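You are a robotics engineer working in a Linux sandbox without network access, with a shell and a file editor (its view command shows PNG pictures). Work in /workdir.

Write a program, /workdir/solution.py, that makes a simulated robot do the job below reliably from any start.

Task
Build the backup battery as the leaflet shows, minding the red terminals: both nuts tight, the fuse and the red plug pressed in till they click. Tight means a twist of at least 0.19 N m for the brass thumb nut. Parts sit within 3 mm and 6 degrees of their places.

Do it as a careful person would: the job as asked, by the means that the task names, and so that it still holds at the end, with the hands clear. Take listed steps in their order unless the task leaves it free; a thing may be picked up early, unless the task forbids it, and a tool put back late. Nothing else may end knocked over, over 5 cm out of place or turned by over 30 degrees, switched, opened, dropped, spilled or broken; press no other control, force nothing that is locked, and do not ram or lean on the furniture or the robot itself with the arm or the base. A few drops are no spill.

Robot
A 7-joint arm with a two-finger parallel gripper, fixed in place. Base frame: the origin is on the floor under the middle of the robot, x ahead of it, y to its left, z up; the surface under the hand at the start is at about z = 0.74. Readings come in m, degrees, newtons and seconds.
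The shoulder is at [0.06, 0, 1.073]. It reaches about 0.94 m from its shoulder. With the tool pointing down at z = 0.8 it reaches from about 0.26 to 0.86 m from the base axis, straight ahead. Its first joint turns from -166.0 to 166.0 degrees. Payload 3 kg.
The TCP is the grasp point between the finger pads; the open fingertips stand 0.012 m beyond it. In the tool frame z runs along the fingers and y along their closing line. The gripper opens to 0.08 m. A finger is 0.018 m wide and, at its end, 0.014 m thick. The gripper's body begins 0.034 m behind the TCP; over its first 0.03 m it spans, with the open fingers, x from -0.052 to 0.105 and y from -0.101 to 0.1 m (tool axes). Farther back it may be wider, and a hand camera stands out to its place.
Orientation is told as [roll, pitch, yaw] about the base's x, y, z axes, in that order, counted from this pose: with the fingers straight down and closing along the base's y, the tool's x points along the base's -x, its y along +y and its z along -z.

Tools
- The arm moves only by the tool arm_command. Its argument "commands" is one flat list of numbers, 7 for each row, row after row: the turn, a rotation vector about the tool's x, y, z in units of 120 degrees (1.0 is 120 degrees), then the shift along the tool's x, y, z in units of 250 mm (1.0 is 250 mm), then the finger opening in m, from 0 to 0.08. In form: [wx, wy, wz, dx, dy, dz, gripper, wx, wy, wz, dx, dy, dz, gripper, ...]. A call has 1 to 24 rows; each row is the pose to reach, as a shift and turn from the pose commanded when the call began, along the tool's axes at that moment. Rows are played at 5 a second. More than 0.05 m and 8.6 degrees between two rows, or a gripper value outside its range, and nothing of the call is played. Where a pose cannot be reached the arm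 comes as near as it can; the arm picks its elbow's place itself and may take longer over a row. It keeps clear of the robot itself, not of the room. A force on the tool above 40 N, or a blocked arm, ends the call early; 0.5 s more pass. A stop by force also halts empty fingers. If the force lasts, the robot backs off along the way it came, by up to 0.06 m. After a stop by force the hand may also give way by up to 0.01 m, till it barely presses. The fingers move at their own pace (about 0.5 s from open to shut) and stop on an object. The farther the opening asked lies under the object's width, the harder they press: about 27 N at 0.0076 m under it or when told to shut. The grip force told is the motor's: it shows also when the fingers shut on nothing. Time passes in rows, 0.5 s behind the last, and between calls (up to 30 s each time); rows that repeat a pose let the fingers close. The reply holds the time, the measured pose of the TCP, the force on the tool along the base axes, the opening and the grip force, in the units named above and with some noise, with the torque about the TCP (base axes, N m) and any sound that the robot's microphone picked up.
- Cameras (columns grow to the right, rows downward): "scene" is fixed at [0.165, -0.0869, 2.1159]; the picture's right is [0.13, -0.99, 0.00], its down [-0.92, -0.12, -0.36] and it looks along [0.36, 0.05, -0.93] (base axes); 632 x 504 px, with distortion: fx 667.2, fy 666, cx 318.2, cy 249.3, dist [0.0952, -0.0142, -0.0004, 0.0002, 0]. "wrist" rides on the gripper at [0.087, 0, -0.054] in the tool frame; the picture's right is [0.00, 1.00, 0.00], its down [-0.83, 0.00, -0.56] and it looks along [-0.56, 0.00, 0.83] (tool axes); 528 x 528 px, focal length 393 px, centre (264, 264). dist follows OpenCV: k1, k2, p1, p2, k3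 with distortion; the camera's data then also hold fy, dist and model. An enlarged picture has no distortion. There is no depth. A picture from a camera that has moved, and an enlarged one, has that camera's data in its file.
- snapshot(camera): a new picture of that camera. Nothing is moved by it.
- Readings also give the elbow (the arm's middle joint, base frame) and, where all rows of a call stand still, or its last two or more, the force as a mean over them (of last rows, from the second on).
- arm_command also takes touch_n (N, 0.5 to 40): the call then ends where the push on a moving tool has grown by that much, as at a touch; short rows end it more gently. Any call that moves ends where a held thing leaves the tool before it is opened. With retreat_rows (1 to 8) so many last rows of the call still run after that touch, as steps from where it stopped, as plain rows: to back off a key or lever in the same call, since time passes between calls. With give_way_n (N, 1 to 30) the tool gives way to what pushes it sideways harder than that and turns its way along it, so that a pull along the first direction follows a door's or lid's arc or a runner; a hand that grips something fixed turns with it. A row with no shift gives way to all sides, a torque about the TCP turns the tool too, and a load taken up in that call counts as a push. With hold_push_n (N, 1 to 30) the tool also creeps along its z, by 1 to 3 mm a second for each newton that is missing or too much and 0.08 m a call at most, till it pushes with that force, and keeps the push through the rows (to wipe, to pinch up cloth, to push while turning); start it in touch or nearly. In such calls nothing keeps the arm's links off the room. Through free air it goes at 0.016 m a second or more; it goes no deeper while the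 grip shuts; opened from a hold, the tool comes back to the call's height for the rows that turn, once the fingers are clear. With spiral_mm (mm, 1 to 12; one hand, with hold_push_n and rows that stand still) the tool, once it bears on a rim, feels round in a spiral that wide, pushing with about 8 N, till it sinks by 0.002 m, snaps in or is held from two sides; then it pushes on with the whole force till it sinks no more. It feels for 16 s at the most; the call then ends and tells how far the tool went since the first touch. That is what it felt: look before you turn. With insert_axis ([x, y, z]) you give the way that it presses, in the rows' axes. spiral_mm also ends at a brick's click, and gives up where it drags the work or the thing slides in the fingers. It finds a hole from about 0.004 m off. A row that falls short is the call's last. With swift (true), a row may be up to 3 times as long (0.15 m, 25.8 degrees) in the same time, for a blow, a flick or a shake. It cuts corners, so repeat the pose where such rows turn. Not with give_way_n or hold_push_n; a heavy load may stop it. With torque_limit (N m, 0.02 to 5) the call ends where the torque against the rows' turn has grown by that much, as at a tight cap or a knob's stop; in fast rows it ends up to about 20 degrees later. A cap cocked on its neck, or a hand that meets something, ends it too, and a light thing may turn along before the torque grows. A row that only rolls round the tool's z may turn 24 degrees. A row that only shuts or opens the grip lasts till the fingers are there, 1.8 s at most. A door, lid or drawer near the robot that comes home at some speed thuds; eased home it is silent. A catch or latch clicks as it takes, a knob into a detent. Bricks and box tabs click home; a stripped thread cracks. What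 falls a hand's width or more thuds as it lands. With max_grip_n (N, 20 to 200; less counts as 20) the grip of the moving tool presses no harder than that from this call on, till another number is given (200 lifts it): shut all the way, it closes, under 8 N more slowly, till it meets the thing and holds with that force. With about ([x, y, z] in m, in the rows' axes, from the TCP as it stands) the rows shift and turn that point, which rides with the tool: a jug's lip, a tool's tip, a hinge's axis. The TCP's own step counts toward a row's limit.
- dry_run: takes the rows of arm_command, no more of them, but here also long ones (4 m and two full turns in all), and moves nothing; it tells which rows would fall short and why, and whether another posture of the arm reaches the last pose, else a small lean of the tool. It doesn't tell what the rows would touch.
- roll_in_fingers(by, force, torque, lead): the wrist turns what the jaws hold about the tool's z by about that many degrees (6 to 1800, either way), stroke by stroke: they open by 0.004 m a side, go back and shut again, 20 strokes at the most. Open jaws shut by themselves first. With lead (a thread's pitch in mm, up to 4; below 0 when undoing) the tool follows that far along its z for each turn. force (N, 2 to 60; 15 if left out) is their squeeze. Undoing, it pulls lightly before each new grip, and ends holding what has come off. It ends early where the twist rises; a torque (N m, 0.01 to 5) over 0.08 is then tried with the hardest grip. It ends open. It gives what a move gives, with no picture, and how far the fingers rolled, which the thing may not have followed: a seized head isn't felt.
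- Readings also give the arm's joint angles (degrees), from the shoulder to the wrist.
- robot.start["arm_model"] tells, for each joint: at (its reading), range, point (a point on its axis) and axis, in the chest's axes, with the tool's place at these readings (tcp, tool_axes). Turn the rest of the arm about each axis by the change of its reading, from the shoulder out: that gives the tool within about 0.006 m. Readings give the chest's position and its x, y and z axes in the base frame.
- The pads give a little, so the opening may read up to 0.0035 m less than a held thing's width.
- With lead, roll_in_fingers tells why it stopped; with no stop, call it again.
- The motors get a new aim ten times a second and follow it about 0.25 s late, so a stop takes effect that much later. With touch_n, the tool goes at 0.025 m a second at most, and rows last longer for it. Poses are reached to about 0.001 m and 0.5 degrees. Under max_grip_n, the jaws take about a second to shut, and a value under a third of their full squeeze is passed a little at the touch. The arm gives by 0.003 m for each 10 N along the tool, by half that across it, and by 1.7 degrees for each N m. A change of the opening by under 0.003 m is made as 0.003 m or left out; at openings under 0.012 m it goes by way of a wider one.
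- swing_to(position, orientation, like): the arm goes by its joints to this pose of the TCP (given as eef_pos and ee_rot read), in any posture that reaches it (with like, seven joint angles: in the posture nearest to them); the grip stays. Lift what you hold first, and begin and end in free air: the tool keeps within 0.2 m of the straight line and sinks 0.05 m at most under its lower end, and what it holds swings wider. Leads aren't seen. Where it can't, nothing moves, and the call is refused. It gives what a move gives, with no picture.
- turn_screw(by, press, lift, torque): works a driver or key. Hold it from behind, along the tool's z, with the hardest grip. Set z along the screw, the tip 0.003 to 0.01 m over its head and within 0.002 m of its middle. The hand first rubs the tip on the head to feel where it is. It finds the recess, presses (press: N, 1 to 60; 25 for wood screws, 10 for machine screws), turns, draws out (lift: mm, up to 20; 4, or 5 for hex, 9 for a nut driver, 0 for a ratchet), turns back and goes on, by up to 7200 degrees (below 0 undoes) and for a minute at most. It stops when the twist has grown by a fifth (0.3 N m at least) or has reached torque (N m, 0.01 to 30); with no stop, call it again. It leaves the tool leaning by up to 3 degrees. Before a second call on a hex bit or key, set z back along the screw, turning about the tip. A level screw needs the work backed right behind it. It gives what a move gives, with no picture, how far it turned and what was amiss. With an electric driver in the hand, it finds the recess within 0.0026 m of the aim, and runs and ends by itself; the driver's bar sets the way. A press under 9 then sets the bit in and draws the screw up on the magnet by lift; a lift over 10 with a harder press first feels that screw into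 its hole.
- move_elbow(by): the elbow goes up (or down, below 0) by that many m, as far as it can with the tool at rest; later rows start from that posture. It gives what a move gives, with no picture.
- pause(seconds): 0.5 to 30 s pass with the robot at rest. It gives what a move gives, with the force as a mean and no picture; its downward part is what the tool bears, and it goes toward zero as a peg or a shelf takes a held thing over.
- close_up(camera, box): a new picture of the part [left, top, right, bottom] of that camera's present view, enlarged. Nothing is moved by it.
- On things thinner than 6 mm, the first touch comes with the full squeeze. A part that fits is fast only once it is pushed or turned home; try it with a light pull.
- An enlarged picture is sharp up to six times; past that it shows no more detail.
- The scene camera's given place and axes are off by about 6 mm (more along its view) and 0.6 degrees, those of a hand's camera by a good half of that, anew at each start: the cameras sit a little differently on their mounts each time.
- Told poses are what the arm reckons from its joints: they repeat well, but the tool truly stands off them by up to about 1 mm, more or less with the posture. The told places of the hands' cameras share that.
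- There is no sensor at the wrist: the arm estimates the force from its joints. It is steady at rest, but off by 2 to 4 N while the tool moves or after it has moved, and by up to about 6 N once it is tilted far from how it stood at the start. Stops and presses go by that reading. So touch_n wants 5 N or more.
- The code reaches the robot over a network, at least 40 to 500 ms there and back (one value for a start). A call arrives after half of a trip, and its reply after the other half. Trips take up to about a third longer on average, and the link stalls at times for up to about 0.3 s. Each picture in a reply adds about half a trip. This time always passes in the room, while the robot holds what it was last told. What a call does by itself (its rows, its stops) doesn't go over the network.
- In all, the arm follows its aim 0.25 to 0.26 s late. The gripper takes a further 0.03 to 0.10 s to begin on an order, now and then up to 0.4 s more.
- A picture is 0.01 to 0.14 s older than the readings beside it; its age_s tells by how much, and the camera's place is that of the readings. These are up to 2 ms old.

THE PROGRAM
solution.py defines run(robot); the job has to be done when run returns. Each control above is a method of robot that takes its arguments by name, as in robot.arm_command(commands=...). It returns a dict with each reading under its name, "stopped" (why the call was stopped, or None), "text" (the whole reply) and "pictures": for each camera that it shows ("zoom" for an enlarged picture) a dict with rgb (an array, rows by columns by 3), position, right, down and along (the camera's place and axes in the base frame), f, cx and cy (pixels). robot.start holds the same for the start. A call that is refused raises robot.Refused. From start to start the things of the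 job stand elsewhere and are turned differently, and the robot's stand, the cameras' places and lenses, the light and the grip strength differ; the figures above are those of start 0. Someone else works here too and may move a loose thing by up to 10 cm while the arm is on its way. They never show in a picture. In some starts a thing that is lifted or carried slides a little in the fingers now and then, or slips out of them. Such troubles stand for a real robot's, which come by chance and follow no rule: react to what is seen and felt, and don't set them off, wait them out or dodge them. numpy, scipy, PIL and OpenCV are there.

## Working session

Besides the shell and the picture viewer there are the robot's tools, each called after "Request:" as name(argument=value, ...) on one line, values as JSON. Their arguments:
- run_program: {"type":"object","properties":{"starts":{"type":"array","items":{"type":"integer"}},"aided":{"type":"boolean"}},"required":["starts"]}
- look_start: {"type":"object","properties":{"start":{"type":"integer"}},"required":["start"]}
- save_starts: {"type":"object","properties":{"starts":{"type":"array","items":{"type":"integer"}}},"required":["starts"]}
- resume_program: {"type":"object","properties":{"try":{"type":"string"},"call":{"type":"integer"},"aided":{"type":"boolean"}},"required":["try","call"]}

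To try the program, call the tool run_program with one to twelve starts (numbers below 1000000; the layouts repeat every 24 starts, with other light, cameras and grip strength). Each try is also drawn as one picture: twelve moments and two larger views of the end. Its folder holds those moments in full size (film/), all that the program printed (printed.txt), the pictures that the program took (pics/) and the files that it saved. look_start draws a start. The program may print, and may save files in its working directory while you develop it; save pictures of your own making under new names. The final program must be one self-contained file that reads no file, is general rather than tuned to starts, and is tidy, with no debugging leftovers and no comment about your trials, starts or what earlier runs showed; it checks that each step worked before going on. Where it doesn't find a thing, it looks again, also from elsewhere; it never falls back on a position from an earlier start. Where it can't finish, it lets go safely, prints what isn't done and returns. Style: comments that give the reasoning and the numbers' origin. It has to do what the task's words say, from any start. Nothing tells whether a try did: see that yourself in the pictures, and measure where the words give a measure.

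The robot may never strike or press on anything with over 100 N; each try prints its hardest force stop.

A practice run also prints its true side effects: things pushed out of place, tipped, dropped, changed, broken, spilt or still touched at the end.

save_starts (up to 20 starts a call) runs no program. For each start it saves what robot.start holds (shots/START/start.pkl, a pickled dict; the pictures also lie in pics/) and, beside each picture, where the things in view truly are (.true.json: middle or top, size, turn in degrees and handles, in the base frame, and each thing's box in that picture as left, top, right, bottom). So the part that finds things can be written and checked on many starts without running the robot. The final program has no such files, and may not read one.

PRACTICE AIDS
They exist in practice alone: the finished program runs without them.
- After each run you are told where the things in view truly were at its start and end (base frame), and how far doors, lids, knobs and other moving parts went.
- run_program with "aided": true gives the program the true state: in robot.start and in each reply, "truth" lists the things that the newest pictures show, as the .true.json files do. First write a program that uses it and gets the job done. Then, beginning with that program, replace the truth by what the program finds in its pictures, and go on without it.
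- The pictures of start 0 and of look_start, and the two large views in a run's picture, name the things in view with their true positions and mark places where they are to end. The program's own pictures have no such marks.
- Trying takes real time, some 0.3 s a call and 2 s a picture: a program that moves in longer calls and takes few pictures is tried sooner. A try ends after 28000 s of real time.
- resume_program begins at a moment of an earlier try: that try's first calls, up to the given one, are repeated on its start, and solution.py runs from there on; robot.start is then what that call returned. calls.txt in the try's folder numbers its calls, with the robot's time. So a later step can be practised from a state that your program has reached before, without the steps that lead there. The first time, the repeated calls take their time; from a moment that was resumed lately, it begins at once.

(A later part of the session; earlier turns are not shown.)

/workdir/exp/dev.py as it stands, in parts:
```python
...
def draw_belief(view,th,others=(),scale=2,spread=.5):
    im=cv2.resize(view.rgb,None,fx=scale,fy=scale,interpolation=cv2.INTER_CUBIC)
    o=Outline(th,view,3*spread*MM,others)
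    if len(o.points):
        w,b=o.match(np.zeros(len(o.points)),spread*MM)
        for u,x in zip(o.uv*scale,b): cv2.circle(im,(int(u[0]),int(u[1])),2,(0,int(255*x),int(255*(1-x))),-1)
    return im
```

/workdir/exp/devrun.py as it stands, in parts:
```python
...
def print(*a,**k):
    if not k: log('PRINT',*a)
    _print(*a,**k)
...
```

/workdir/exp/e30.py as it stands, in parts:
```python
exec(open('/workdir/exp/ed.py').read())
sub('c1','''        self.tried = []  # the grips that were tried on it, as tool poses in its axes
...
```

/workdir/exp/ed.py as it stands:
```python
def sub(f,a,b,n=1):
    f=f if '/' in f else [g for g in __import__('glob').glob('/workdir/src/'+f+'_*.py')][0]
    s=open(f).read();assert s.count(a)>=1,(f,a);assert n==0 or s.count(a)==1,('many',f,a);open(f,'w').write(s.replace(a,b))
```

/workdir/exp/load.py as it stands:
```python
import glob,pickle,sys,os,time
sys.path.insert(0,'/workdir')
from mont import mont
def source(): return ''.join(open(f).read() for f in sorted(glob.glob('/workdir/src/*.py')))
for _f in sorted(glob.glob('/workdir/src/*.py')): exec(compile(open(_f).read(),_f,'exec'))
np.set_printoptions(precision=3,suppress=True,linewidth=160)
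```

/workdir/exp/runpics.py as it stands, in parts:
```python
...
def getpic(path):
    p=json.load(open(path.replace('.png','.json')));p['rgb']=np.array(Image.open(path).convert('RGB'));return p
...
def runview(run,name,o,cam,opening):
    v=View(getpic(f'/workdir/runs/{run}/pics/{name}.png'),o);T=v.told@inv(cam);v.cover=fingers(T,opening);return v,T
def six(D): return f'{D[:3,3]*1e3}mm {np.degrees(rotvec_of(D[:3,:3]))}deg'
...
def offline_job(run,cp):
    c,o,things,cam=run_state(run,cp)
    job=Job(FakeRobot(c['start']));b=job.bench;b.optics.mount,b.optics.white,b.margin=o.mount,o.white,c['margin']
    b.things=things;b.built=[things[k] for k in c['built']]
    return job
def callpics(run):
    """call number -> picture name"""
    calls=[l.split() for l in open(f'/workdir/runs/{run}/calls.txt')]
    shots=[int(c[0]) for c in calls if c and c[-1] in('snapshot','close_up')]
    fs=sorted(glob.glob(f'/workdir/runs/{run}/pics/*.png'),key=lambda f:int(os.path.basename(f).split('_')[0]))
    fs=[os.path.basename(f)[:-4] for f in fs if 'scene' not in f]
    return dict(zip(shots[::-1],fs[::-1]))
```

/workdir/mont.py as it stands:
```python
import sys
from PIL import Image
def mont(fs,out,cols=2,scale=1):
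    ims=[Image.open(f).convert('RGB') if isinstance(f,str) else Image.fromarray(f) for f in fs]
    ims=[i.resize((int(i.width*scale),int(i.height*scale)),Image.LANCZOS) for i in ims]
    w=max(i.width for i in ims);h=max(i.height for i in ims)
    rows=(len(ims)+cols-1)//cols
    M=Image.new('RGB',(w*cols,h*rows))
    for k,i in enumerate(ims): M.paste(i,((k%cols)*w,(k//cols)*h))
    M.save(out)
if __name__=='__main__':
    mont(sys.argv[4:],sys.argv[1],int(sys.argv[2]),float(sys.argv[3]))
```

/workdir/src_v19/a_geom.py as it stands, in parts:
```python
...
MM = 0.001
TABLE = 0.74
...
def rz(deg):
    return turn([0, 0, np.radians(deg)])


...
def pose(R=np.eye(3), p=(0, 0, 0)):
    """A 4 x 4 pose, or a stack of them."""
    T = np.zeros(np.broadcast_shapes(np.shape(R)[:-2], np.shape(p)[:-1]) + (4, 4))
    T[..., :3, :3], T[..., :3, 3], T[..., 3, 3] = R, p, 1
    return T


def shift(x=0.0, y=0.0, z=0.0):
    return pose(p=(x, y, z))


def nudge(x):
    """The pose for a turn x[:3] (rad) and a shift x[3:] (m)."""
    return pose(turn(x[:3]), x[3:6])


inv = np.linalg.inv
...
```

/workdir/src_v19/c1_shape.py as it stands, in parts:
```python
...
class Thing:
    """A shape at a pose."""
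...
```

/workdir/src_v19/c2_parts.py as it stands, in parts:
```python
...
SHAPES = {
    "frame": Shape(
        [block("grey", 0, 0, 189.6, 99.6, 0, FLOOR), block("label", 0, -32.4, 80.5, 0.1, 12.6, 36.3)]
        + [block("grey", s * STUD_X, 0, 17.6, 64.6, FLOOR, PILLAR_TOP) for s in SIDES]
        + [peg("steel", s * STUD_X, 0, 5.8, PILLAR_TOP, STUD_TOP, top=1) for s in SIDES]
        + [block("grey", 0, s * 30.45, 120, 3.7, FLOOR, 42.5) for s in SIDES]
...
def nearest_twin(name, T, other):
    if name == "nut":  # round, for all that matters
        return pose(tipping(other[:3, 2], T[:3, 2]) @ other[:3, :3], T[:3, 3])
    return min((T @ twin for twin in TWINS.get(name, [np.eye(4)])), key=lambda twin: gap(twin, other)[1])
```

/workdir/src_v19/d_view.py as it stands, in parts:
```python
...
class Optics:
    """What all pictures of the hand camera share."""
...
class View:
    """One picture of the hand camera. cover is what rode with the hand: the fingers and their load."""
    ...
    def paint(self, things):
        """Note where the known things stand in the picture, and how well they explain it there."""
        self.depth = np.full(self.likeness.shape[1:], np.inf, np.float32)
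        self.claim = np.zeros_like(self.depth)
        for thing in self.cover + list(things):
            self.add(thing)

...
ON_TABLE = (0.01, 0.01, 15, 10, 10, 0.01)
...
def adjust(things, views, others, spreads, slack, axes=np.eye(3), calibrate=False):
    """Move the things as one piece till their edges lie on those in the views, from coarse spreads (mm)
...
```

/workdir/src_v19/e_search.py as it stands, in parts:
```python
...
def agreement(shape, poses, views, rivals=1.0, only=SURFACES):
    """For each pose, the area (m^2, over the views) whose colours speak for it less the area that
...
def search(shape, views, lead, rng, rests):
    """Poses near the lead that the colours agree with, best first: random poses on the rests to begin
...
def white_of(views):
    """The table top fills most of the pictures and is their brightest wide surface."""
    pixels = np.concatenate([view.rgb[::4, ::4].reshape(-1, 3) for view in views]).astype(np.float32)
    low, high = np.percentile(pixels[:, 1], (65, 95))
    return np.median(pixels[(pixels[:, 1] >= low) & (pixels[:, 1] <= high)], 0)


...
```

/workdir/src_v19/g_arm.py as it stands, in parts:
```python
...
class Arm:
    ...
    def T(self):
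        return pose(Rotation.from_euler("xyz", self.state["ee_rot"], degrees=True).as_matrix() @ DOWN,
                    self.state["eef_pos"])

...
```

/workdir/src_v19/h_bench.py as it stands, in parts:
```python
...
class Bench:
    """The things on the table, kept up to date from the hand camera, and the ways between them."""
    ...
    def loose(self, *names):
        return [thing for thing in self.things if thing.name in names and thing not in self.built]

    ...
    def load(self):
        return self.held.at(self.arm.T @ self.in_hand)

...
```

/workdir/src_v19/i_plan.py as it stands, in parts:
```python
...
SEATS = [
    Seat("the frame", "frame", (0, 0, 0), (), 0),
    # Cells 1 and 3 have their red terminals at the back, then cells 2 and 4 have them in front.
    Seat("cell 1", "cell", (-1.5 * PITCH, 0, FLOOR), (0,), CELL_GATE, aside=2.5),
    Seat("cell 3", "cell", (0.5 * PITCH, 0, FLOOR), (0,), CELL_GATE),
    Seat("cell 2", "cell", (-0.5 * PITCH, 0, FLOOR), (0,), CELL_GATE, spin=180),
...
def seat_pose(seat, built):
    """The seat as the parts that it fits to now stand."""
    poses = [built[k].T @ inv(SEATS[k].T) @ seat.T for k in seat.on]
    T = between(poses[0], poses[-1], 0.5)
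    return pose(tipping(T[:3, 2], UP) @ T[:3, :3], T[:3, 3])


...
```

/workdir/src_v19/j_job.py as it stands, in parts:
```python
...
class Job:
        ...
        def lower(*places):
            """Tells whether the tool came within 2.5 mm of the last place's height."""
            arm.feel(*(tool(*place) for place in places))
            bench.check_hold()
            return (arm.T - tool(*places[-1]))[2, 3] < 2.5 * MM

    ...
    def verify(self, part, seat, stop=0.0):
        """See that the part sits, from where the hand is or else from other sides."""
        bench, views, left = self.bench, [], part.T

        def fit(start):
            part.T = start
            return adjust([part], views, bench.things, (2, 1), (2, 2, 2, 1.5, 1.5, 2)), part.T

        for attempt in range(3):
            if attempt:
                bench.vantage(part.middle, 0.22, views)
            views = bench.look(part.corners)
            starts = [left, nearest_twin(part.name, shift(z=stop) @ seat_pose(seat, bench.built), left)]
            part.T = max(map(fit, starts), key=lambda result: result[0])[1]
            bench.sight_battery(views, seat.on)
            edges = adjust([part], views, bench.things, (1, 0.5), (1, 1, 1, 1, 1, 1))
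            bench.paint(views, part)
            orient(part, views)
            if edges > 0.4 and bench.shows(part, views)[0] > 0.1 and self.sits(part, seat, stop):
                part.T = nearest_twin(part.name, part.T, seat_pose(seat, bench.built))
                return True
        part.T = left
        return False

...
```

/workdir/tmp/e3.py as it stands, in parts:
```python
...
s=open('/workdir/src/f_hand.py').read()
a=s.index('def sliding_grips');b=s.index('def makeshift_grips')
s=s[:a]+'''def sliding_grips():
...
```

```bash
cd /workdir && cat > exp/v273.py <<'EOF'
exec(open('/workdir/exp/load.py').read());exec(open('/workdir/exp/runpics.py').read());exec(open('/workdir/exp/dev.py').read())
run='064_start273';D=f'/workdir/runs/{run}/pics/'
start=dict(pictures=dict(wrist=getpic(D+'000_wrist.png'),scene=getpic(D+'000_scene.png')))
o=Optics();lens=View(start['pictures']['wrist'],o)
cam=pose(np.array([[0,1,0],[-.829,0,-.559],[-.559,0,.829]]).T,(0.087,0,-0.054))
names=sorted([os.path.basename(f)[:-4] for f in glob.glob(D+'*.png') if 'scene' not in f],key=lambda n:int(n.split('_')[0]))
def V(n,op=.08): return runview(run,n,o,cam,op)[0]
sv=[V(n) for n in names[1:16]];print(names[1:16])
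o.white=white_of(sv[:10])
frame=Thing('frame',SHAPES['frame'],pose(rz(13),(.477,.271,TABLE)))
cells=[Thing('cell',SHAPES['cell'],pose(rz(a),(x,y,TABLE))) for x,y,a in((.5,.566,-177),(.763,.396,138),(.759,.263,9),(.451,.462,47))]
for v in sv: v.paint([])
print(adjust([frame]+cells,sv,[frame]+cells,(4,2.5,1.5,1,.7),ON_TABLE,calibrate=True),six(o.mount))
built=[frame]+[Thing('cell',SHAPES['cell'],frame.T@s.T) for s in SEATS[1:5]]
pickle.dump((o.mount,o.white,frame.T),open('/workdir/tmp/v273.pkl','wb'))
seat=SEATS[5];ims=[]
for pair in(('260_wrist','261_zoom'),('264_wrist','265_zoom'),('269_wrist','270_zoom')):
    views=[V(n,.021) for n in pair]
    for v in views: v.paint(built)
    e=adjust(built,views,built,(1.5,.8,.5),(.1,.1,.4,1,1,.6))
    for k in seat.on: adjust([built[k]],views,built,(1,.6,.4),(.3,.3,.7,.6,.6,.3))
    for dz in(0,3,6):
        part=Thing('divider',SHAPES['divider'],shift(z=dz*MM)@seat_pose(seat,built));things=built+[part]
        e1=adjust([part],views,things,(2,1),(2,2,2,1.5,1.5,2));e2=adjust([part],views,things,(1,.5),(1,)*6)
        for v in views: v.paint(built)
        score,area=(a[0] for a in agreement(part.shape,part.T[None],views,rivals=0))
        print(pair[1],'bat %.2f'%e,'from',dz,'edges %.2f %.2f'%(e1,e2),'shows %.2f %.2f'%(score/area,area/part.shape.aspect),six(inv(seat_pose(seat,built))@part.T))
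        if dz==0: ims.append(draw_belief(views[1],part,things,1))
cv2.imwrite('/workdir/tmp/m.png',np.hstack(ims)[...,::-1])
EOF
python3 exp/v273.py
```

```text
['003_wrist', '007_wrist', '010_wrist', '014_wrist', '017_wrist', '021_wrist', '024_wrist', '028_wrist', '032_wrist', '035_wrist', '039_wrist', '043_wrist', '046_wrist', '050_wrist', '053_wrist']
0.5375584065592101 [ 0.14   2.427 -1.777]mm [-0.021 -0.095  0.009]deg
261_zoom bat 0.45 from 0 edges 0.74 0.71 shows 0.92 0.36 [0.414 0.326 0.356]mm [-0.154 -1.295 -0.127]deg
261_zoom bat 0.45 from 3 edges 0.62 0.53 shows 0.79 0.42 [6.927 0.934 1.511]mm [ 0.279 -5.288 -1.213]deg
261_zoom bat 0.45 from 6 edges 0.48 0.36 shows 0.55 0.41 [-0.211  0.473  2.394]mm [-0.063 -0.181 -1.029]deg
265_zoom bat 0.51 from 0 edges 0.54 0.39 shows 0.89 0.46 [ 3.229  1.073 -0.581]mm [ 0.22  -2.452  2.68 ]deg
265_zoom bat 0.51 from 3 edges 0.51 0.41 shows 0.89 0.40 [5.371 1.266 0.355]mm [ 0.828 -3.806  0.828]deg
265_zoom bat 0.51 from 6 edges 0.53 0.43 shows 0.90 0.45 [4.058 1.129 0.582]mm [ 0.892 -3.015  1.886]deg
270_zoom bat 0.51 from 0 edges 0.53 0.43 shows 0.94 0.35 [ 6.89  -0.846 -2.055]mm [-0.215 -4.54  -2.876]deg
270_zoom bat 0.51 from 3 edges 0.54 0.42 shows 0.84 0.35 [ 6.749 -4.904 -0.703]mm [-2.908 -4.595 -2.918]deg
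270_zoom bat 0.51 from 6 edges 0.53 0.38 shows 0.67 0.36 [ 8.932 -4.275  6.854]mm [-2.719 -6.313 -0.687]deg
```

View /workdir/tmp/m.png

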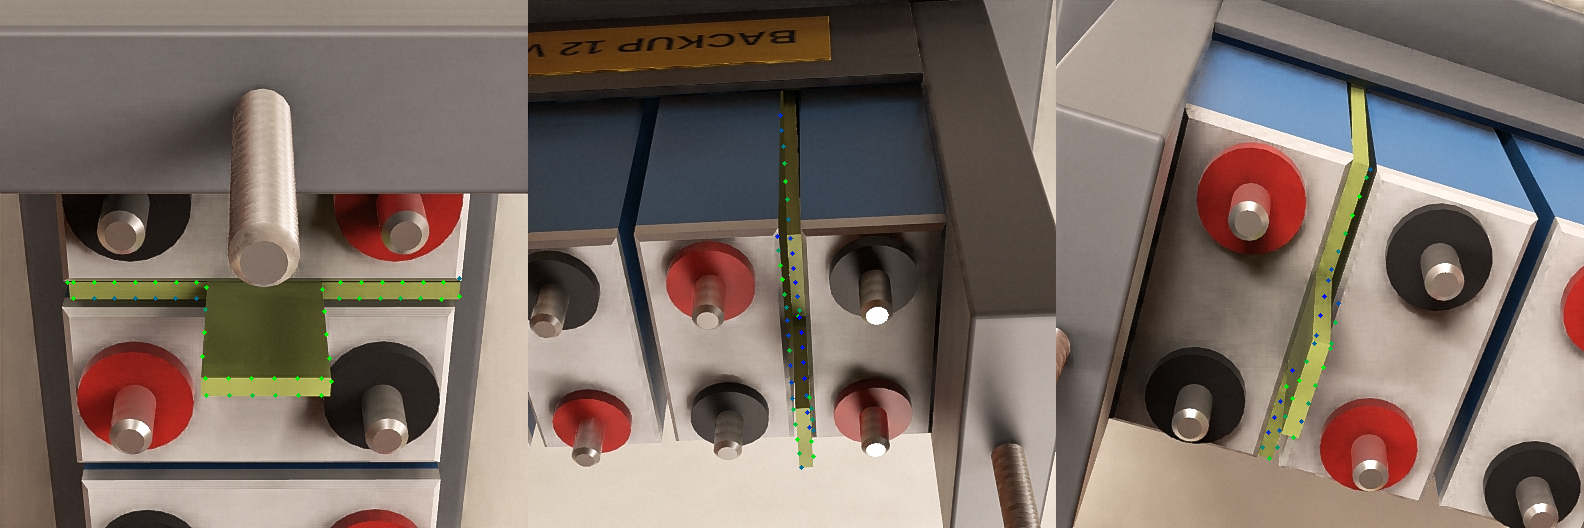

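```bash
cd /workdir; grep -c "" /dev/null; grep -H "doesn't sit right" runs/0[3-6]*/printed.txt | cut -c1-110; echo; python3 - <<'EOF'
import glob,re,collections
st=collections.defaultdict(lambda:[0,0,0]);E=collections.defaultdict(list)
for f in sorted(glob.glob('/workdir/runs/0[3-5]*/log.txt')):
    run=f.split('/')[3]
    if run<'036': continue
    L=open(f).read().split('\n')
    for i,l in enumerate(L):
        m=re.search(r'VERIFY (.*) (True|False) ([\d.]+) ([-\d.]+)',l)
        if not m: continue
        name=[w for w in('cell','divider','link','lid','nut','fuse','plug') if w in m[1]][0]
        # battery sightings since the last load sighting = attempts
        j=i-1;n=0;nots=[]
        while j>0 and ('battery' in L[j] or 'SITS' in L[j] or ' sits' in L[j]):
            n+='battery' in L[j]
            if 'SITS NOT' in L[j]: nots.append(L[j][15:])
            j-=1
        st[name][0]+=1;st[name][1]+=bool(nots);st[name][2]+=m[2]=='False';E[name].append(float(m[3]))
        if nots or m[2]=='False': print(run,l[15:70],nots[:3])
import numpy as np
for k,v in st.items(): print(k,v,np.percentile(E[k],[0,2,10,50]).round(2))
EOF
```

```text
0
runs/031_start34/printed.txt:the fuse: it doesn't sit right
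runs/031_start34/printed.txt:the fuse: it doesn't sit right
runs/031_start34/printed.txt:the fuse: it doesn't sit right
runs/031_start34/printed.txt:the fuse: it doesn't sit right
runs/031_start34/printed.txt:the fuse: it doesn't sit right
runs/031_start34/printed.txt:the fuse: it doesn't sit right
runs/031_start34/printed.txt:the fuse: it doesn't sit right
runs/031_start34/printed.txt:the fuse: it doesn't sit right
runs/033_start59/printed.txt:the middle divider: it doesn't sit right
runs/034_start76/printed.txt:the fuse: it doesn't sit right
runs/034_start83/printed.txt:the fuse: it doesn't sit right
runs/034_start83/printed.txt:the fuse: it doesn't sit right
runs/035_start107/printed.txt:the right divider: it doesn't sit right
runs/039_start21/printed.txt:the fuse: it doesn't sit right
runs/040_start100/printed.txt:the fuse: it doesn't sit right
runs/040_start100/printed.txt:the plug: it doesn't sit right
runs/045_start24/printed.txt:the fuse: it doesn't sit right
runs/045_start28/printed.txt:the fuse: it doesn't sit right
runs/052_start69/printed.txt:the fuse: it doesn't sit right
runs/052_start77/printed.txt:the fuse: it doesn't sit right
runs/064_start273/printed.txt:the left divider: it doesn't sit right

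037_start14 ERIFY the fuse True 0.54 0.94 [' SITS NOT [ 3.42 -1.24  4.36]mm [ 0.21  0.93 -0.41]deg']
038_start106 ERIFY the right divider True 0.62 0.94 [' SITS NOT [-7.9   0.29  2.7 ]mm [ 0.36  5.8  -0.05]deg']
038_start123 ERIFY the right nut True 0.72 0.81 [' SITS NOT [-0.69  1.42 10.45]mm [-0.29  0.11  0.  ]deg']
039_start21 ERIFY the fuse False 0.40 0.76 [' SITS NOT [ 0.93 -2.49 11.45]mm [-0.72 -1.53 -0.88]deg', ' SITS NOT [1.3  3.24 6.68]mm [ -7.67   0.78 -10.3 ]deg', ' SITS NOT [-0.97  2.74  9.96]mm [-2.98  2.32  4.45]deg']
039_start60 ERIFY the middle divider True 0.64 0.95 [' SITS NOT [-8.54 -0.22  2.17]mm [-0.31  5.91  0.14]deg']
040_start100 ERIFY the fuse False 0.47 0.83 [' SITS NOT [-0.3   3.73  2.79]mm [-2.72 -0.63 -4.69]deg', ' SITS NOT [1.68 1.26 7.79]mm [ -7.91  -0.31 -11.4 ]deg']
040_start100 ERIFY the plug False 0.62 0.93 [' SITS NOT [-0.34 -0.27  1.81]mm [ 0.45 -0.02  5.78]deg', ' SITS NOT [-1.15 -0.    2.64]mm [0.19 0.08 5.58]deg', ' SITS NOT [-0.02 -0.06  1.76]mm [ 0.41 -0.71  5.32]deg']
040_start50 ERIFY the middle divider True 0.58 0.66 [' SITS NOT [-9.44 -0.37 -0.32]mm [-0.33  5.81  0.17]deg']
041_start107 ERIFY the middle divider True 0.57 0.95 [' SITS NOT [-8.67  0.36  1.77]mm [ 0.13  5.9  -0.03]deg']
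041_start36 ERIFY the middle divider True 0.57 0.96 [' SITS NOT [-9.02  0.24  0.92]mm [0.06 5.66 0.36]deg']
042_start36 ERIFY the middle divider True 0.60 0.93 [' SITS NOT [-8.57  0.25  1.78]mm [-0.08  5.84 -0.16]deg']
042_start36 ERIFY the right divider True 0.59 0.98 [' SITS NOT [-7.92  0.    1.72]mm [-0.1   5.63 -0.03]deg']
043_start57 ERIFY the right divider True 0.62 0.96 [' SITS NOT [-7.7   0.55  2.49]mm [-0.16  5.5  -0.07]deg']
047_start64 ERIFY the middle divider True 0.60 0.98 [' SITS NOT [-9.07 -1.31 -0.53]mm [-0.66  5.92  0.19]deg']
047_start65 ERIFY the right divider True 0.60 0.99 [' SITS NOT [-9.48  1.2   1.82]mm [ 0.35  7.11 -0.11]deg']
049_start67 ERIFY the right divider True 0.56 0.88 [' SITS NOT [0.24 0.73 2.81]mm [-0.05  0.09 -0.07]deg']
049_start71 ERIFY the middle divider True 0.68 0.85 [' SITS NOT [-8.39 -0.14  2.71]mm [ 0.12  5.86 -0.07]deg']
049_start86 ERIFY the left divider True 0.55 0.87 [' SITS NOT [7.95 0.04 1.61]mm [-0.23 -5.77  0.04]deg']
052_start69 ERIFY the left nut True 0.66 0.91 [' SITS NOT [1.52 2.73 6.54]mm [0.16 0.19 0.  ]deg']
052_start69 ERIFY the fuse False 0.13 1.00 []
052_start71 ERIFY the middle divider True 0.64 0.81 [' SITS NOT [-7.57  1.04  0.8 ]mm [0.53 4.88 0.95]deg']
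052_start77 ERIFY the fuse False 0.55 0.95 [' SITS NOT [0.02 4.1  2.82]mm [-2.39  0.57  2.69]deg', ' SITS NOT [ 3.31  0.33 10.67]mm [-16.26   1.04  -5.1 ]deg', ' SITS NOT [-0.84  2.72  9.51]mm [-2.31  0.78  3.83]deg']
053_start125 ERIFY the right divider True 0.42 0.37 [' SITS NOT [-8.76 -0.42  1.08]mm [-0.77  5.81 -0.04]deg']
059_start154 ERIFY the middle divider True 0.43 0.82 [' SITS NOT [-8.44 -0.2   2.02]mm [-0.48  5.93  0.21]deg']
cell [251, 0, 0] [0.44 0.46 0.51 0.58]
divider [188, 16, 0] [0.42 0.5  0.55 0.64]
link [183, 0, 0] [0.54 0.59 0.61 0.68]
lid [60, 0, 0] [0.54 0.56 0.58 0.65]
nut [232, 2, 0] [0.6  0.66 0.72 0.77]
fuse [110, 4, 4] [0.13 0.48 0.6  0.72]
plug [110, 1, 1] [0.45 0.46 0.48 0.61]
```

```bash
cd /workdir && for d in runs/0[3-6]*; do if [ -d $d/pics ] && [ -f $d/log.txt ]; then echo -n "$(basename $d):$(ls $d/cp_[4-7].pkl 2>/dev/null | wc -l) "; fi; done; echo; grep -n -B8 -A3 "SITS NOT \[-8.44" runs/059_start154/log.txt | cut -c1-170; sed -n 1,88p src/g_arm.py
```

```text
040_start100:4 040_start48:4 040_start50:4 040_start53:4 040_start54:4 040_start97:4 041_start100:4 041_start107:4 041_start36:4 042_start107:4 042_start36:4 042_start76:4 043_start131:4 043_start56:4 043_start57:4 043_start61:4 043_start62:0 043_start79:4 045_start104:0 045_start12:0 045_start24:0 045_start28:0 045_start48:0 045_start56:0 046_start12:0 046_start24:0 046_start28:0 046_start56:0 047_start24:0 047_start56:0 047_start63:4 047_start64:4 047_start65:4 047_start66:4 049_start67:4 049_start68:4 049_start70:4 049_start71:4 049_start72:4 049_start86:4 051_start206:0 052_start67:4 052_start69:4 052_start71:4 052_start72:3 052_start74:4 052_start77:4 053_start117:4 053_start121:4 053_start124:4 053_start125:4 053_start96:4 053_start98:4 054_start125:0 055_start125:0 056_start125:3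 059_start154:4 059_start178:4 059_start202:4 059_start226:4 059_start250:4 
94-[ 288  418.7] plan the middle divider at [0.36 0.64 0.8 ] w 16.0 tcp [ 0.29  0.   92.78] lean 6>6 seat cost 0.0 1.7s
95-[ 293  426.9]   inspect [0.88 0.48] [1.81 0.22 0.  ]mm [ 0.    0.   -0.03]deg lift 6.0 tilt 0
96-[ 303  440.0]   load 0.80 [-2.12  0.58 -0.3 ]mm [0.09 1.41 0.08]deg g 0.0161 35.2
97-[ 308  448.4]   load 0.74 [-0.19 -1.26 -0.19]mm [-0.25  0.01 -0.21]deg g 0.0161 35.1
98-[ 308  448.4]   battery 0.47 [-0.33  0.6   0.18]mm [ 0.12 -0.39  0.04]deg
99-[ 311  453.8]   load 0.73 [-0.15  0.62  0.28]mm [ 0.08 -0.05  0.11]deg g 0.0161 34.9
100-[ 311  453.8]   battery 0.45 [ 0.22 -0.33 -0.15]mm [-0.01 -0.    0.02]deg
101-[ 325  469.1]   battery 0.46 [-0.3   0.18 -0.03]mm [0.03 0.07 0.02]deg
102:[ 325  469.1]   SITS NOT [-8.44 -0.2   2.02]mm [-0.48  5.93  0.21]deg
103-[ 329  474.3]   battery 0.44 [ 0.3  -0.4   0.04]mm [-0.15  0.2   0.02]deg
104-[ 329  474.3]   sits [-0.09  0.56  0.22]mm [-0.53  0.6   0.19]deg
105-[ 329  474.3] VERIFY the middle divider True 0.43 0.82


# ---------------------------------------------------------------- moving the arm

class Setback(Exception):
    """Something went amiss that a new look and a new try may mend."""


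class Arm:
    GUARD = 10  # N: clear of the 2 to 6 N by which the force is misjudged in motion

    def __init__(self, robot):
        self.robot, self.state, self.kin = robot, robot.start, Kinematics(robot.start)
        self.aim, self.asked = self.T, min(self.opening, 0.08)  # the pose and the opening last commanded
        self.tip = np.zeros(3)  # the point, in the tool's axes, whose place matters most
        self.snapped = False  # whether a catch has been heard to snap
        self.bumps = 0  # how often the robot has stopped at its own force limit

    @property
    def T(self):
        return pose(Rotation.from_euler("xyz", self.state["ee_rot"], degrees=True).as_matrix() @ DOWN,
                    self.state["eef_pos"])

    @property
    def q(self):
        return np.array(self.state["joint angles"], float)

    @property
    def opening(self):
        return float(self.state["opening"])

    def call(self, control, aim, **arguments):
        """Work one of the robot's controls. Tells whether it ran through without a stop."""
        try:
            self.state = getattr(self.robot, control)(**arguments)
        except self.robot.Refused as refusal:
            raise Setback(f"{control} was refused: {refusal}") from None
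        self.aim = self.T if self.state["stopped"] else aim
        self.bumps += "its limit" in str(self.state["stopped"])
        self.snapped |= any(word in str(self.state.get("heard")) for word in ("snap", "click"))
        return not self.state["stopped"]

    def play(self, origin, poses, jaws=None, **options):
        """One row for each pose, with an opening if given; origin stands for the pose last commanded."""
        jaws = [self.asked] * len(poses) if jaws is None else jaws
        for first in range(0, len(poses), 24):
            local, openings = inv(origin) @ np.array(poses[first:first + 24]), jaws[first:first + 24]
            rows = np.column_stack([np.degrees(rotvec_of(local[:, :3, :3])) / 120, local[:, :3, 3] / 0.25, openings])
            origin, self.asked = origin @ local[-1], openings[-1]
            if not self.call("arm_command", origin, commands=rows.ravel().tolist(), **options):
                return False
        return True

    def roll(self, angles, jaws=None, **options):
        """Rows that only turn about the tool's z, by these angles from where it is."""
        return self.play(self.aim, [self.aim @ pose(rz(angle)) for angle in angles], jaws, **options)

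    def move(self, *goals, step=0.03, **options):
        """Straight from goal to goal, at step (m) a row. The arm stays up to 1 mm off its aim, partly
        by chance and partly for good, so each move takes out 0.6 of what the last one left at the tip."""
        distance, angle = gap(self.aim, self.T)
        origin = self.T
        if distance < 3 * MM and angle < 0.6:
            origin = shift(*0.6 * (apply(self.T, self.tip) - apply(self.aim, self.tip))) @ self.aim
        poses = [origin]
        for goal in goals:
            start = poses[-1]
            distance, angle = gap(start, goal)
            n = int(max(distance / step, angle / 7)) + 1
            poses += [between(start, goal, (k + 1) / n) for k in range(n)]
        return self.play(origin, poses[1:], **options)

    def feel(self, *goals, force=GUARD):
        """Like move, but slowly, and ending at a touch."""
        return self.move(*goals, step=0.01, touch_n=force)

    def swing(self, T, q):
        """Go by the joints to posture q; where the robot declines, lead the tool the same way by rows."""
        angles = Rotation.from_matrix(T[:3, :3] @ DOWN).as_euler("xyz", degrees=True)
        try:
            return self.call("swing_to", T, position=T[:3, 3].tolist(), orientation=angles.tolist(), like=q.tolist())
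        except Setback:
            return self.move(*self.kin.forward(np.linspace(self.q, q, 12))[0][1:-1], T) and gap(self.T, T)[0] < 0.01

    def set_jaws(self, opening):
        for _ in range(2):  # a stop by force would leave the fingers halted
            if self.roll([0] * 3, [min(opening, 0.08)] * 3):
                break
```

```bash
cd /workdir && cat > exp/divver.py <<'EOF'
"""Replays Job.verify for dividers on the saved pictures, one view at a time; with controls that must be refused."""
exec(open('/workdir/exp/load.py').read());exec(open('/workdir/exp/runpics.py').read());exec(open('/workdir/exp/dev.py').read())
import re
if len(sys.argv)>2: exec(open(sys.argv[2]).read())
def cases():
    for d in sorted(glob.glob('/workdir/runs/0[45]*')):
        run=os.path.basename(d)
        if not(os.path.isdir(d+'/pics') and os.path.exists(d+'/cp_7.pkl')) or run[:3]=='056': continue
        L=open(d+'/log.txt').read().split('\n');cp=callpics(run)
        for i,l in enumerate(L):
            m=re.search(r'VERIFY the (left|middle|right) divider True',l)
            if not m: continue
            k=5+['left','middle','right'].index(m[1]);j=i-1;calls=[]
            while 'SITS' in L[j] or ' sits' in L[j] or 'battery' in L[j]:
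                if 'battery' in L[j] and ('sits' in L[j+1].lower() or 'VERIFY' in L[j+1]) and 'load' not in L[j-1]: calls.append(int(L[j][1:5]))
                j-=1
            for a,n in enumerate(calls[::-1]):
                if n in cp: yield run,k,a,[cp[c] for c in(n-1,n) if c in cp]
def trial(run,k,names,mode,rng):
    job=offline_job(run,k);b=job.bench;part=b.built.pop();seat=SEATS[k]
    cam=b.camera;mk=lambda:[runview(run,n,b.optics,cam,.021)[0] for n in names]
    b.look=lambda *a,**k:mk()
    def stop(*a,**k): raise StopIteration
    b.vantage=stop
    if mode=='empty':
        if k==7: return None
        b.built.append(part);seat=SEATS[k+1];part=b.loose('divider')[0]
    if mode=='high': seat=copy.copy(seat);seat.T=shift(z=-5*MM)@seat.T
    if mode=='higher': seat=copy.copy(seat);seat.T=shift(z=-12*MM)@seat.T
    if mode=='aside': seat=copy.copy(seat);seat.T=shift(y=4.5*MM)@seat.T
    part.T=seat_pose(seat,b.built)@nudge(np.r_[np.radians(rng.normal(0,.4,3)),rng.normal(0,.5,3)*MM])
    job.last=None
    try: return job.verify(part,seat)
    except StopIteration: return False
res={};w=int(sys.argv[1])
for n,(run,k,a,names) in enumerate(cases()):
    if n%2!=w: continue
    rng=np.random.default_rng(n)
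    for mode in('true','empty','high','higher','aside'):
        if mode!='true' and n%3 and not a: continue
        r=trial(run,k,names,mode,rng)
        if r is None: continue
        res.setdefault((mode,'side' if a else 'first'),[]).append(r)
        if r!=(mode=='true'): print('  wrong',run,k,a,mode,names,flush=True)
for k,v in sorted(res.items()): print(k,sum(v),'of',len(v))
EOF
export OMP_NUM_THREADS=1; time (timeout 560 python3 exp/divver.py 0 > tmp/dv0.txt 2>&1 & timeout 560 python3 exp/divver.py 1 > tmp/dv1.txt 2>&1; wait); cat tmp/dv0.txt tmp/dv1.txt | cut -c1-150
```

```text
  wrong 042_start36 6 0 true ['403_wrist', '404_zoom']
  wrong 042_start36 7 0 true ['441_wrist', '442_zoom']
  wrong 047_start65 7 0 true ['415_wrist', '416_zoom']
  wrong 052_start71 6 1 higher ['322_wrist', '323_zoom']
('aside', 'first') 0 of 22
('aside', 'side') 0 of 8
('empty', 'first') 0 of 16
('empty', 'side') 0 of 5
('high', 'first') 0 of 22
('high', 'side') 0 of 8
('higher', 'first') 0 of 22
('higher', 'side') 1 of 8
('true', 'first') 61 of 64
('true', 'side') 8 of 8
  wrong 041_start107 6 0 true ['298_wrist', '299_zoom']
  wrong 041_start107 7 0 true ['337_wrist', '338_zoom']
  wrong 043_start57 7 0 true ['348_wrist', '349_zoom']
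  wrong 047_start64 6 0 true ['308_wrist', '309_zoom']
  wrong 049_start86 5 1 aside ['326_wrist', '327_zoom']
  wrong 053_start121 7 0 true ['571_wrist', '572_zoom']
  wrong 053_start125 7 0 true ['546_wrist', '547_zoom']
  wrong 059_start154 6 1 true ['368_wrist', '369_zoom']
  wrong 059_start154 6 1 aside ['368_wrist', '369_zoom']
('aside', 'first') 0 of 23
('aside', 'side') 2 of 6
('empty', 'first') 0 of 17
('empty', 'side') 0 of 4
('high', 'first') 0 of 23
('high', 'side') 0 of 6
('higher', 'first') 0 of 23
('higher', 'side') 0 of 6
('true', 'first') 59 of 65
('true', 'side') 5 of 6
real	3m51.406s
user	7m25.312s
sys	0m5.513s
```

```bash
cd /workdir && cat > exp/e31.py <<'EOF'
exec(open('/workdir/exp/ed.py').read())
sub('j','''        bench, views, left = self.bench, [], part.T

        def fit(start):
            part.T = start
            return adjust([part], views, bench.things, (2, 1), (2, 2, 2, 1.5, 1.5, 2)), part.T
''','''        bench, views, left, axes = self.bench, [], part.T, self.bench.built[0].T[:3, :3]
        # A divider shows little but its tab, whose close edges would as well suit a leaning one. Yet between
        # two cells it has only 0.5 mm a side to lean, turn or shift in.
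        play = np.array((1, 0.1, 0.1, 0.3, 1, 1) if part.name == "divider" else (1,) * 6)

        def fit(start):
            part.T = start
            return adjust([part], views, bench.things, (2, 1), play * (2, 2, 2, 1.5, 1.5, 2), axes), part.T
''')
sub('j','''            edges = adjust([part], views, bench.things, (1, 0.5), (1, 1, 1, 1, 1, 1))
''','''            edges = adjust([part], views, bench.things, (1, 0.5), play, axes)
''')
EOF
python3 exp/e31.py
export OMP_NUM_THREADS=1; time (timeout 560 python3 exp/divver.py 0 > tmp/dv0.txt 2>&1 & timeout 560 python3 exp/divver.py 1 > tmp/dv1.txt 2>&1; wait); cat tmp/dv0.txt tmp/dv1.txt | cut -c1-150
```

```text
  wrong 049_start70 5 0 high ['283_wrist', '284_zoom']
  wrong 053_start125 7 1 aside ['550_wrist', '551_zoom']
('aside', 'first') 0 of 22
('aside', 'side') 1 of 8
('empty', 'first') 0 of 16
('empty', 'side') 0 of 5
('high', 'first') 1 of 22
('high', 'side') 0 of 8
('higher', 'first') 0 of 22
('higher', 'side') 0 of 8
('true', 'first') 64 of 64
('true', 'side') 8 of 8
  wrong 052_start71 6 0 aside ['318_wrist', '319_zoom']
  wrong 053_start121 7 0 true ['571_wrist', '572_zoom']
  wrong 053_start125 7 0 true ['546_wrist', '547_zoom']
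  wrong 059_start154 6 1 higher ['368_wrist', '369_zoom']
  wrong 059_start154 6 1 aside ['368_wrist', '369_zoom']
  wrong 059_start250 6 0 high ['353_wrist', '354_zoom']
('aside', 'first') 1 of 23
('aside', 'side') 1 of 6
('empty', 'first') 0 of 17
('empty', 'side') 0 of 4
('high', 'first') 1 of 23
('high', 'side') 0 of 6
('higher', 'first') 0 of 23
('higher', 'side') 1 of 6
('true', 'first') 63 of 65
('true', 'side') 6 of 6
real	4m24.487s
user	8m29.444s
sys	0m6.314s
```

```bash
cd /workdir && cat > tmp/dvhook.py <<'EOF'
_adj=adjust;LAST={}
def adjust(*a,**k):
    LAST['e']=r=_adj(*a,**k);LAST['a']=a;return r
_shows=Bench.shows
_ver=Job.verify
def verify(job,part,seat,stop=0.0):
    try: return _ver(job,part,seat,stop)
    finally:
        LAST['row']=(LAST['e'],)+tuple(_shows(job.bench,part,LAST['a'][1]));LAST['off']=inv(seat_pose(seat,job.bench.built))@nearest_twin('divider',part.T,seat_pose(seat,job.bench.built));LAST['part']=part;LAST['things']=job.bench.things
Job.verify=verify
EOF
sed -e "s/        if r!=(mode=='true'): print.*/        print('ROW',run,k,a,mode,int(r),'%.2f %.2f %.2f'%LAST['row'],six(LAST['off']),flush=True)\n        if r!=(mode=='true'): cv2.imwrite(f'\/workdir\/tmp\/dv_{mode}_{run}_{k}_{a}.png',draw_belief(LAST['a'][1][-1],LAST['part'],LAST['things'],1)[...,::-1])/" -e "s/'higher','aside'):/'higher','wall'):/" -e "s/    if mode=='aside'.*/    if mode=='wall': seat=copy.copy(seat);seat.T=shift(y=2*MM,z=-19.5*MM)@seat.T/" exp/divver.py > exp/divver2.py; rm -f tmp/dv_*.png
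export OMP_NUM_THREADS=1; (timeout 560 python3 exp/divver2.py 0 tmp/dvhook.py > tmp/dv0.txt 2>&1 & timeout 560 python3 exp/divver2.py 1 tmp/dvhook.py > tmp/dv1.txt 2>&1; wait); python3 - <<'EOF'
import numpy as np,glob,cv2
R=[l.split() for f in('tmp/dv0.txt','tmp/dv1.txt') for l in open(f) if l.startswith('ROW')]
for m in('true','empty','high','higher','wall'):
    for a in(0,1):
        X=np.array([[float(x) for x in r[5:9]] for r in R if r[4]==m and (int(r[3])>0)==a])
        print(m,a,len(X),'acc',int(X[:,0].sum()),'edges',np.percentile(X[:,1],[0,5,50,95,100]).round(2),'col',np.percentile(X[:,2],[0,5,50,95,100]).round(2))
for r in R:
    if (r[4]=='true')!=(r[5]=='1'): print(' '.join(r))
F=sorted(glob.glob('tmp/dv_*.png'));I=[cv2.putText(cv2.resize(cv2.imread(f),(400,400)),f[7:-4],(4,18),0,.55,(0,0,255),2) for f in F]
while len(I)%3: I.append(I[0]*0)
cv2.imwrite('tmp/m.png',np.vstack([np.hstack(I[k:k+3]) for k in range(0,len(I),3)]))
EOF
```

```text
true 0 129 acc 127 edges [0.34 0.53 0.64 0.74 0.77] col [0.25 0.82 0.91 0.99 1.  ]
true 1 14 acc 14 edges [0.41 0.44 0.59 0.66 0.69] col [0.6  0.67 0.88 0.95 0.97]
empty 0 33 acc 0 edges [0.12 0.13 0.16 0.19 0.2 ] col [-1.   -1.   -1.   -1.   -0.98]
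empty 1 9 acc 0 edges [0.12 0.12 0.15 0.16 0.16] col [-1.   -1.   -1.   -0.92 -0.89]
high 0 45 acc 2 edges [0.46 0.53 0.64 0.74 0.77] col [0.82 0.86 0.94 0.99 1.  ]
high 1 14 acc 0 edges [0.48 0.51 0.6  0.67 0.69] col [0.71 0.78 0.89 0.98 0.99]
higher 0 45 acc 0 edges [0.24 0.25 0.51 0.68 0.72] col [0.7  0.8  0.96 1.   1.  ]
higher 1 14 acc 1 edges [0.28 0.29 0.4  0.52 0.53] col [-0.16  0.26  0.82  0.96  0.97]
wall 0 45 acc 1 edges [0.1  0.12 0.18 0.46 0.55] col [0.09 0.38 0.88 1.   1.  ]
wall 1 14 acc 0 edges [0.22 0.25 0.3  0.43 0.49] col [-0.08  0.17  0.8   0.94  0.97]
ROW 049_start70 5 0 high 1 0.59 0.88 0.37 [-0.795 -0.093 2.234]mm [ 0.317 0.094 -0.093]deg
ROW 041_start100 7 0 wall 1 0.49 0.87 0.51 [0.23 0.108 2.265]mm [-0.377 0.068 0.188]deg
ROW 053_start121 7 0 true 0 0.53 0.89 0.29 [0.144 2.788 0.819]mm [-0.315 -0.135 -0.069]deg
ROW 053_start125 7 0 true 0 0.34 0.93 0.39 [-3.453 0.929 0.862]mm [ 0.058 2.49 -0.286]deg
ROW 059_start154 6 1 higher 1 0.40 0.95 0.29 [ 0.45 -0.125 2.432]mm [ 0.19 0.039 -0.084]deg
ROW 059_start250 6 0 high 1 0.61 0.92 0.45 [-0.022 -0.633 2.792]mm [-0.474 -0.191 0.483]deg
```

View /workdir/tmp/m.png

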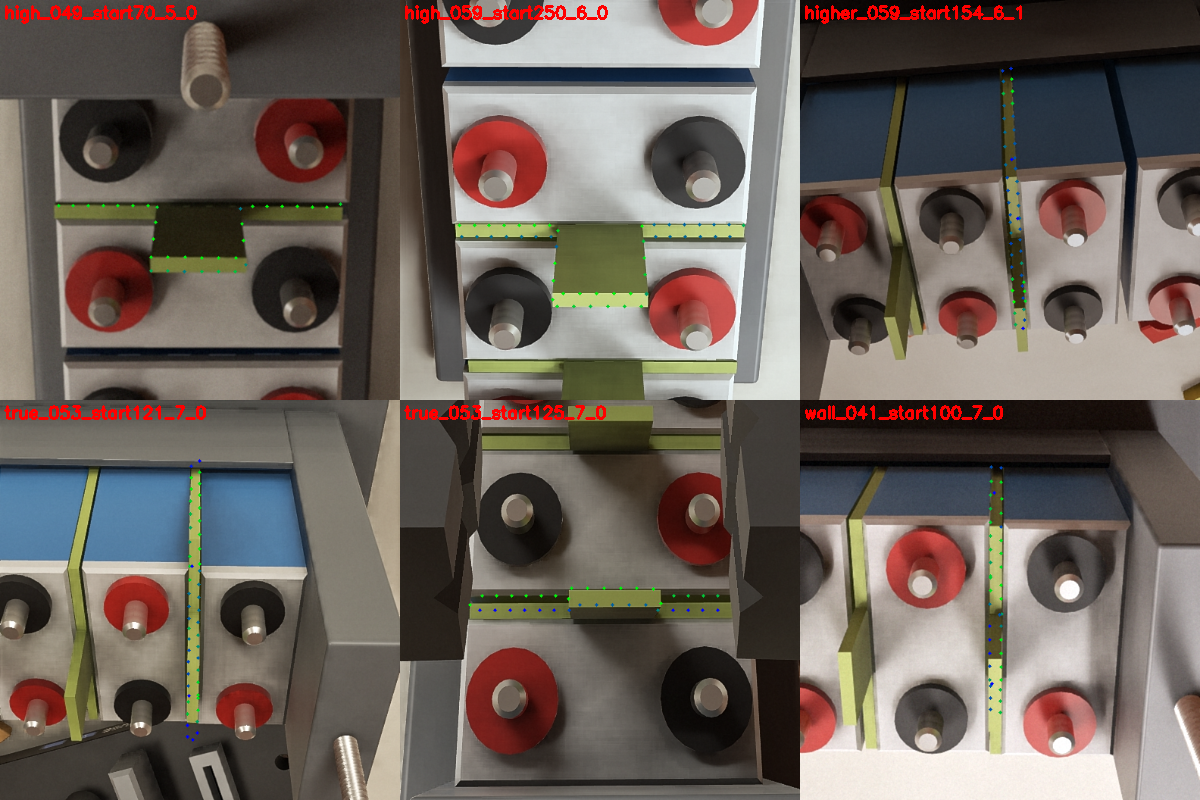

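```bash
cd /workdir && md5sum solution.py && diff -r src src_v19; ls runs | tail -8; wc -l src/*.py
```

```text
839a79a4b538a2cf7d5cc3ae4d62cf5d  solution.py
diff -r src/j_job.py src_v19/j_job.py
301,304c301
<         bench, views, left, axes = self.bench, [], part.T, self.bench.built[0].T[:3, :3]
<         # A divider shows little but its tab, whose close edges would as well suit a leaning one. Yet between
<         # two cells it has only 0.5 mm a side to lean, turn or shift in.
<         play = np.array((1, 0.1, 0.1, 0.3, 1, 1) if part.name == "divider" else (1,) * 6)
---
>         bench, views, left = self.bench, [], part.T
308c305
<             return adjust([part], views, bench.things, (2, 1), play * (2, 2, 2, 1.5, 1.5, 2), axes), part.T
---
>             return adjust([part], views, bench.things, (2, 1), (2, 2, 2, 1.5, 1.5, 2)), part.T
317c314
<             edges = adjust([part], views, bench.things, (1, 0.5), play, axes)
---
>             edges = adjust([part], views, bench.things, (1, 0.5), (1, 1, 1, 1, 1, 1))
063_start268
063_start269
064_start270
064_start271
064_start272
064_start273
064_start274
064_start275
   109 src/a_geom.py
    77 src/b_kin.py
    29 src/c0_colours.py
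   232 src/c1_shape.py
    76 src/c2_parts.py
   232 src/d_view.py
   202 src/e_search.py
   194 src/f_hand.py
    88 src/g_arm.py
   467 src/h_bench.py
   392 src/i_plan.py
   576 src/j_job.py
  2674 total
```

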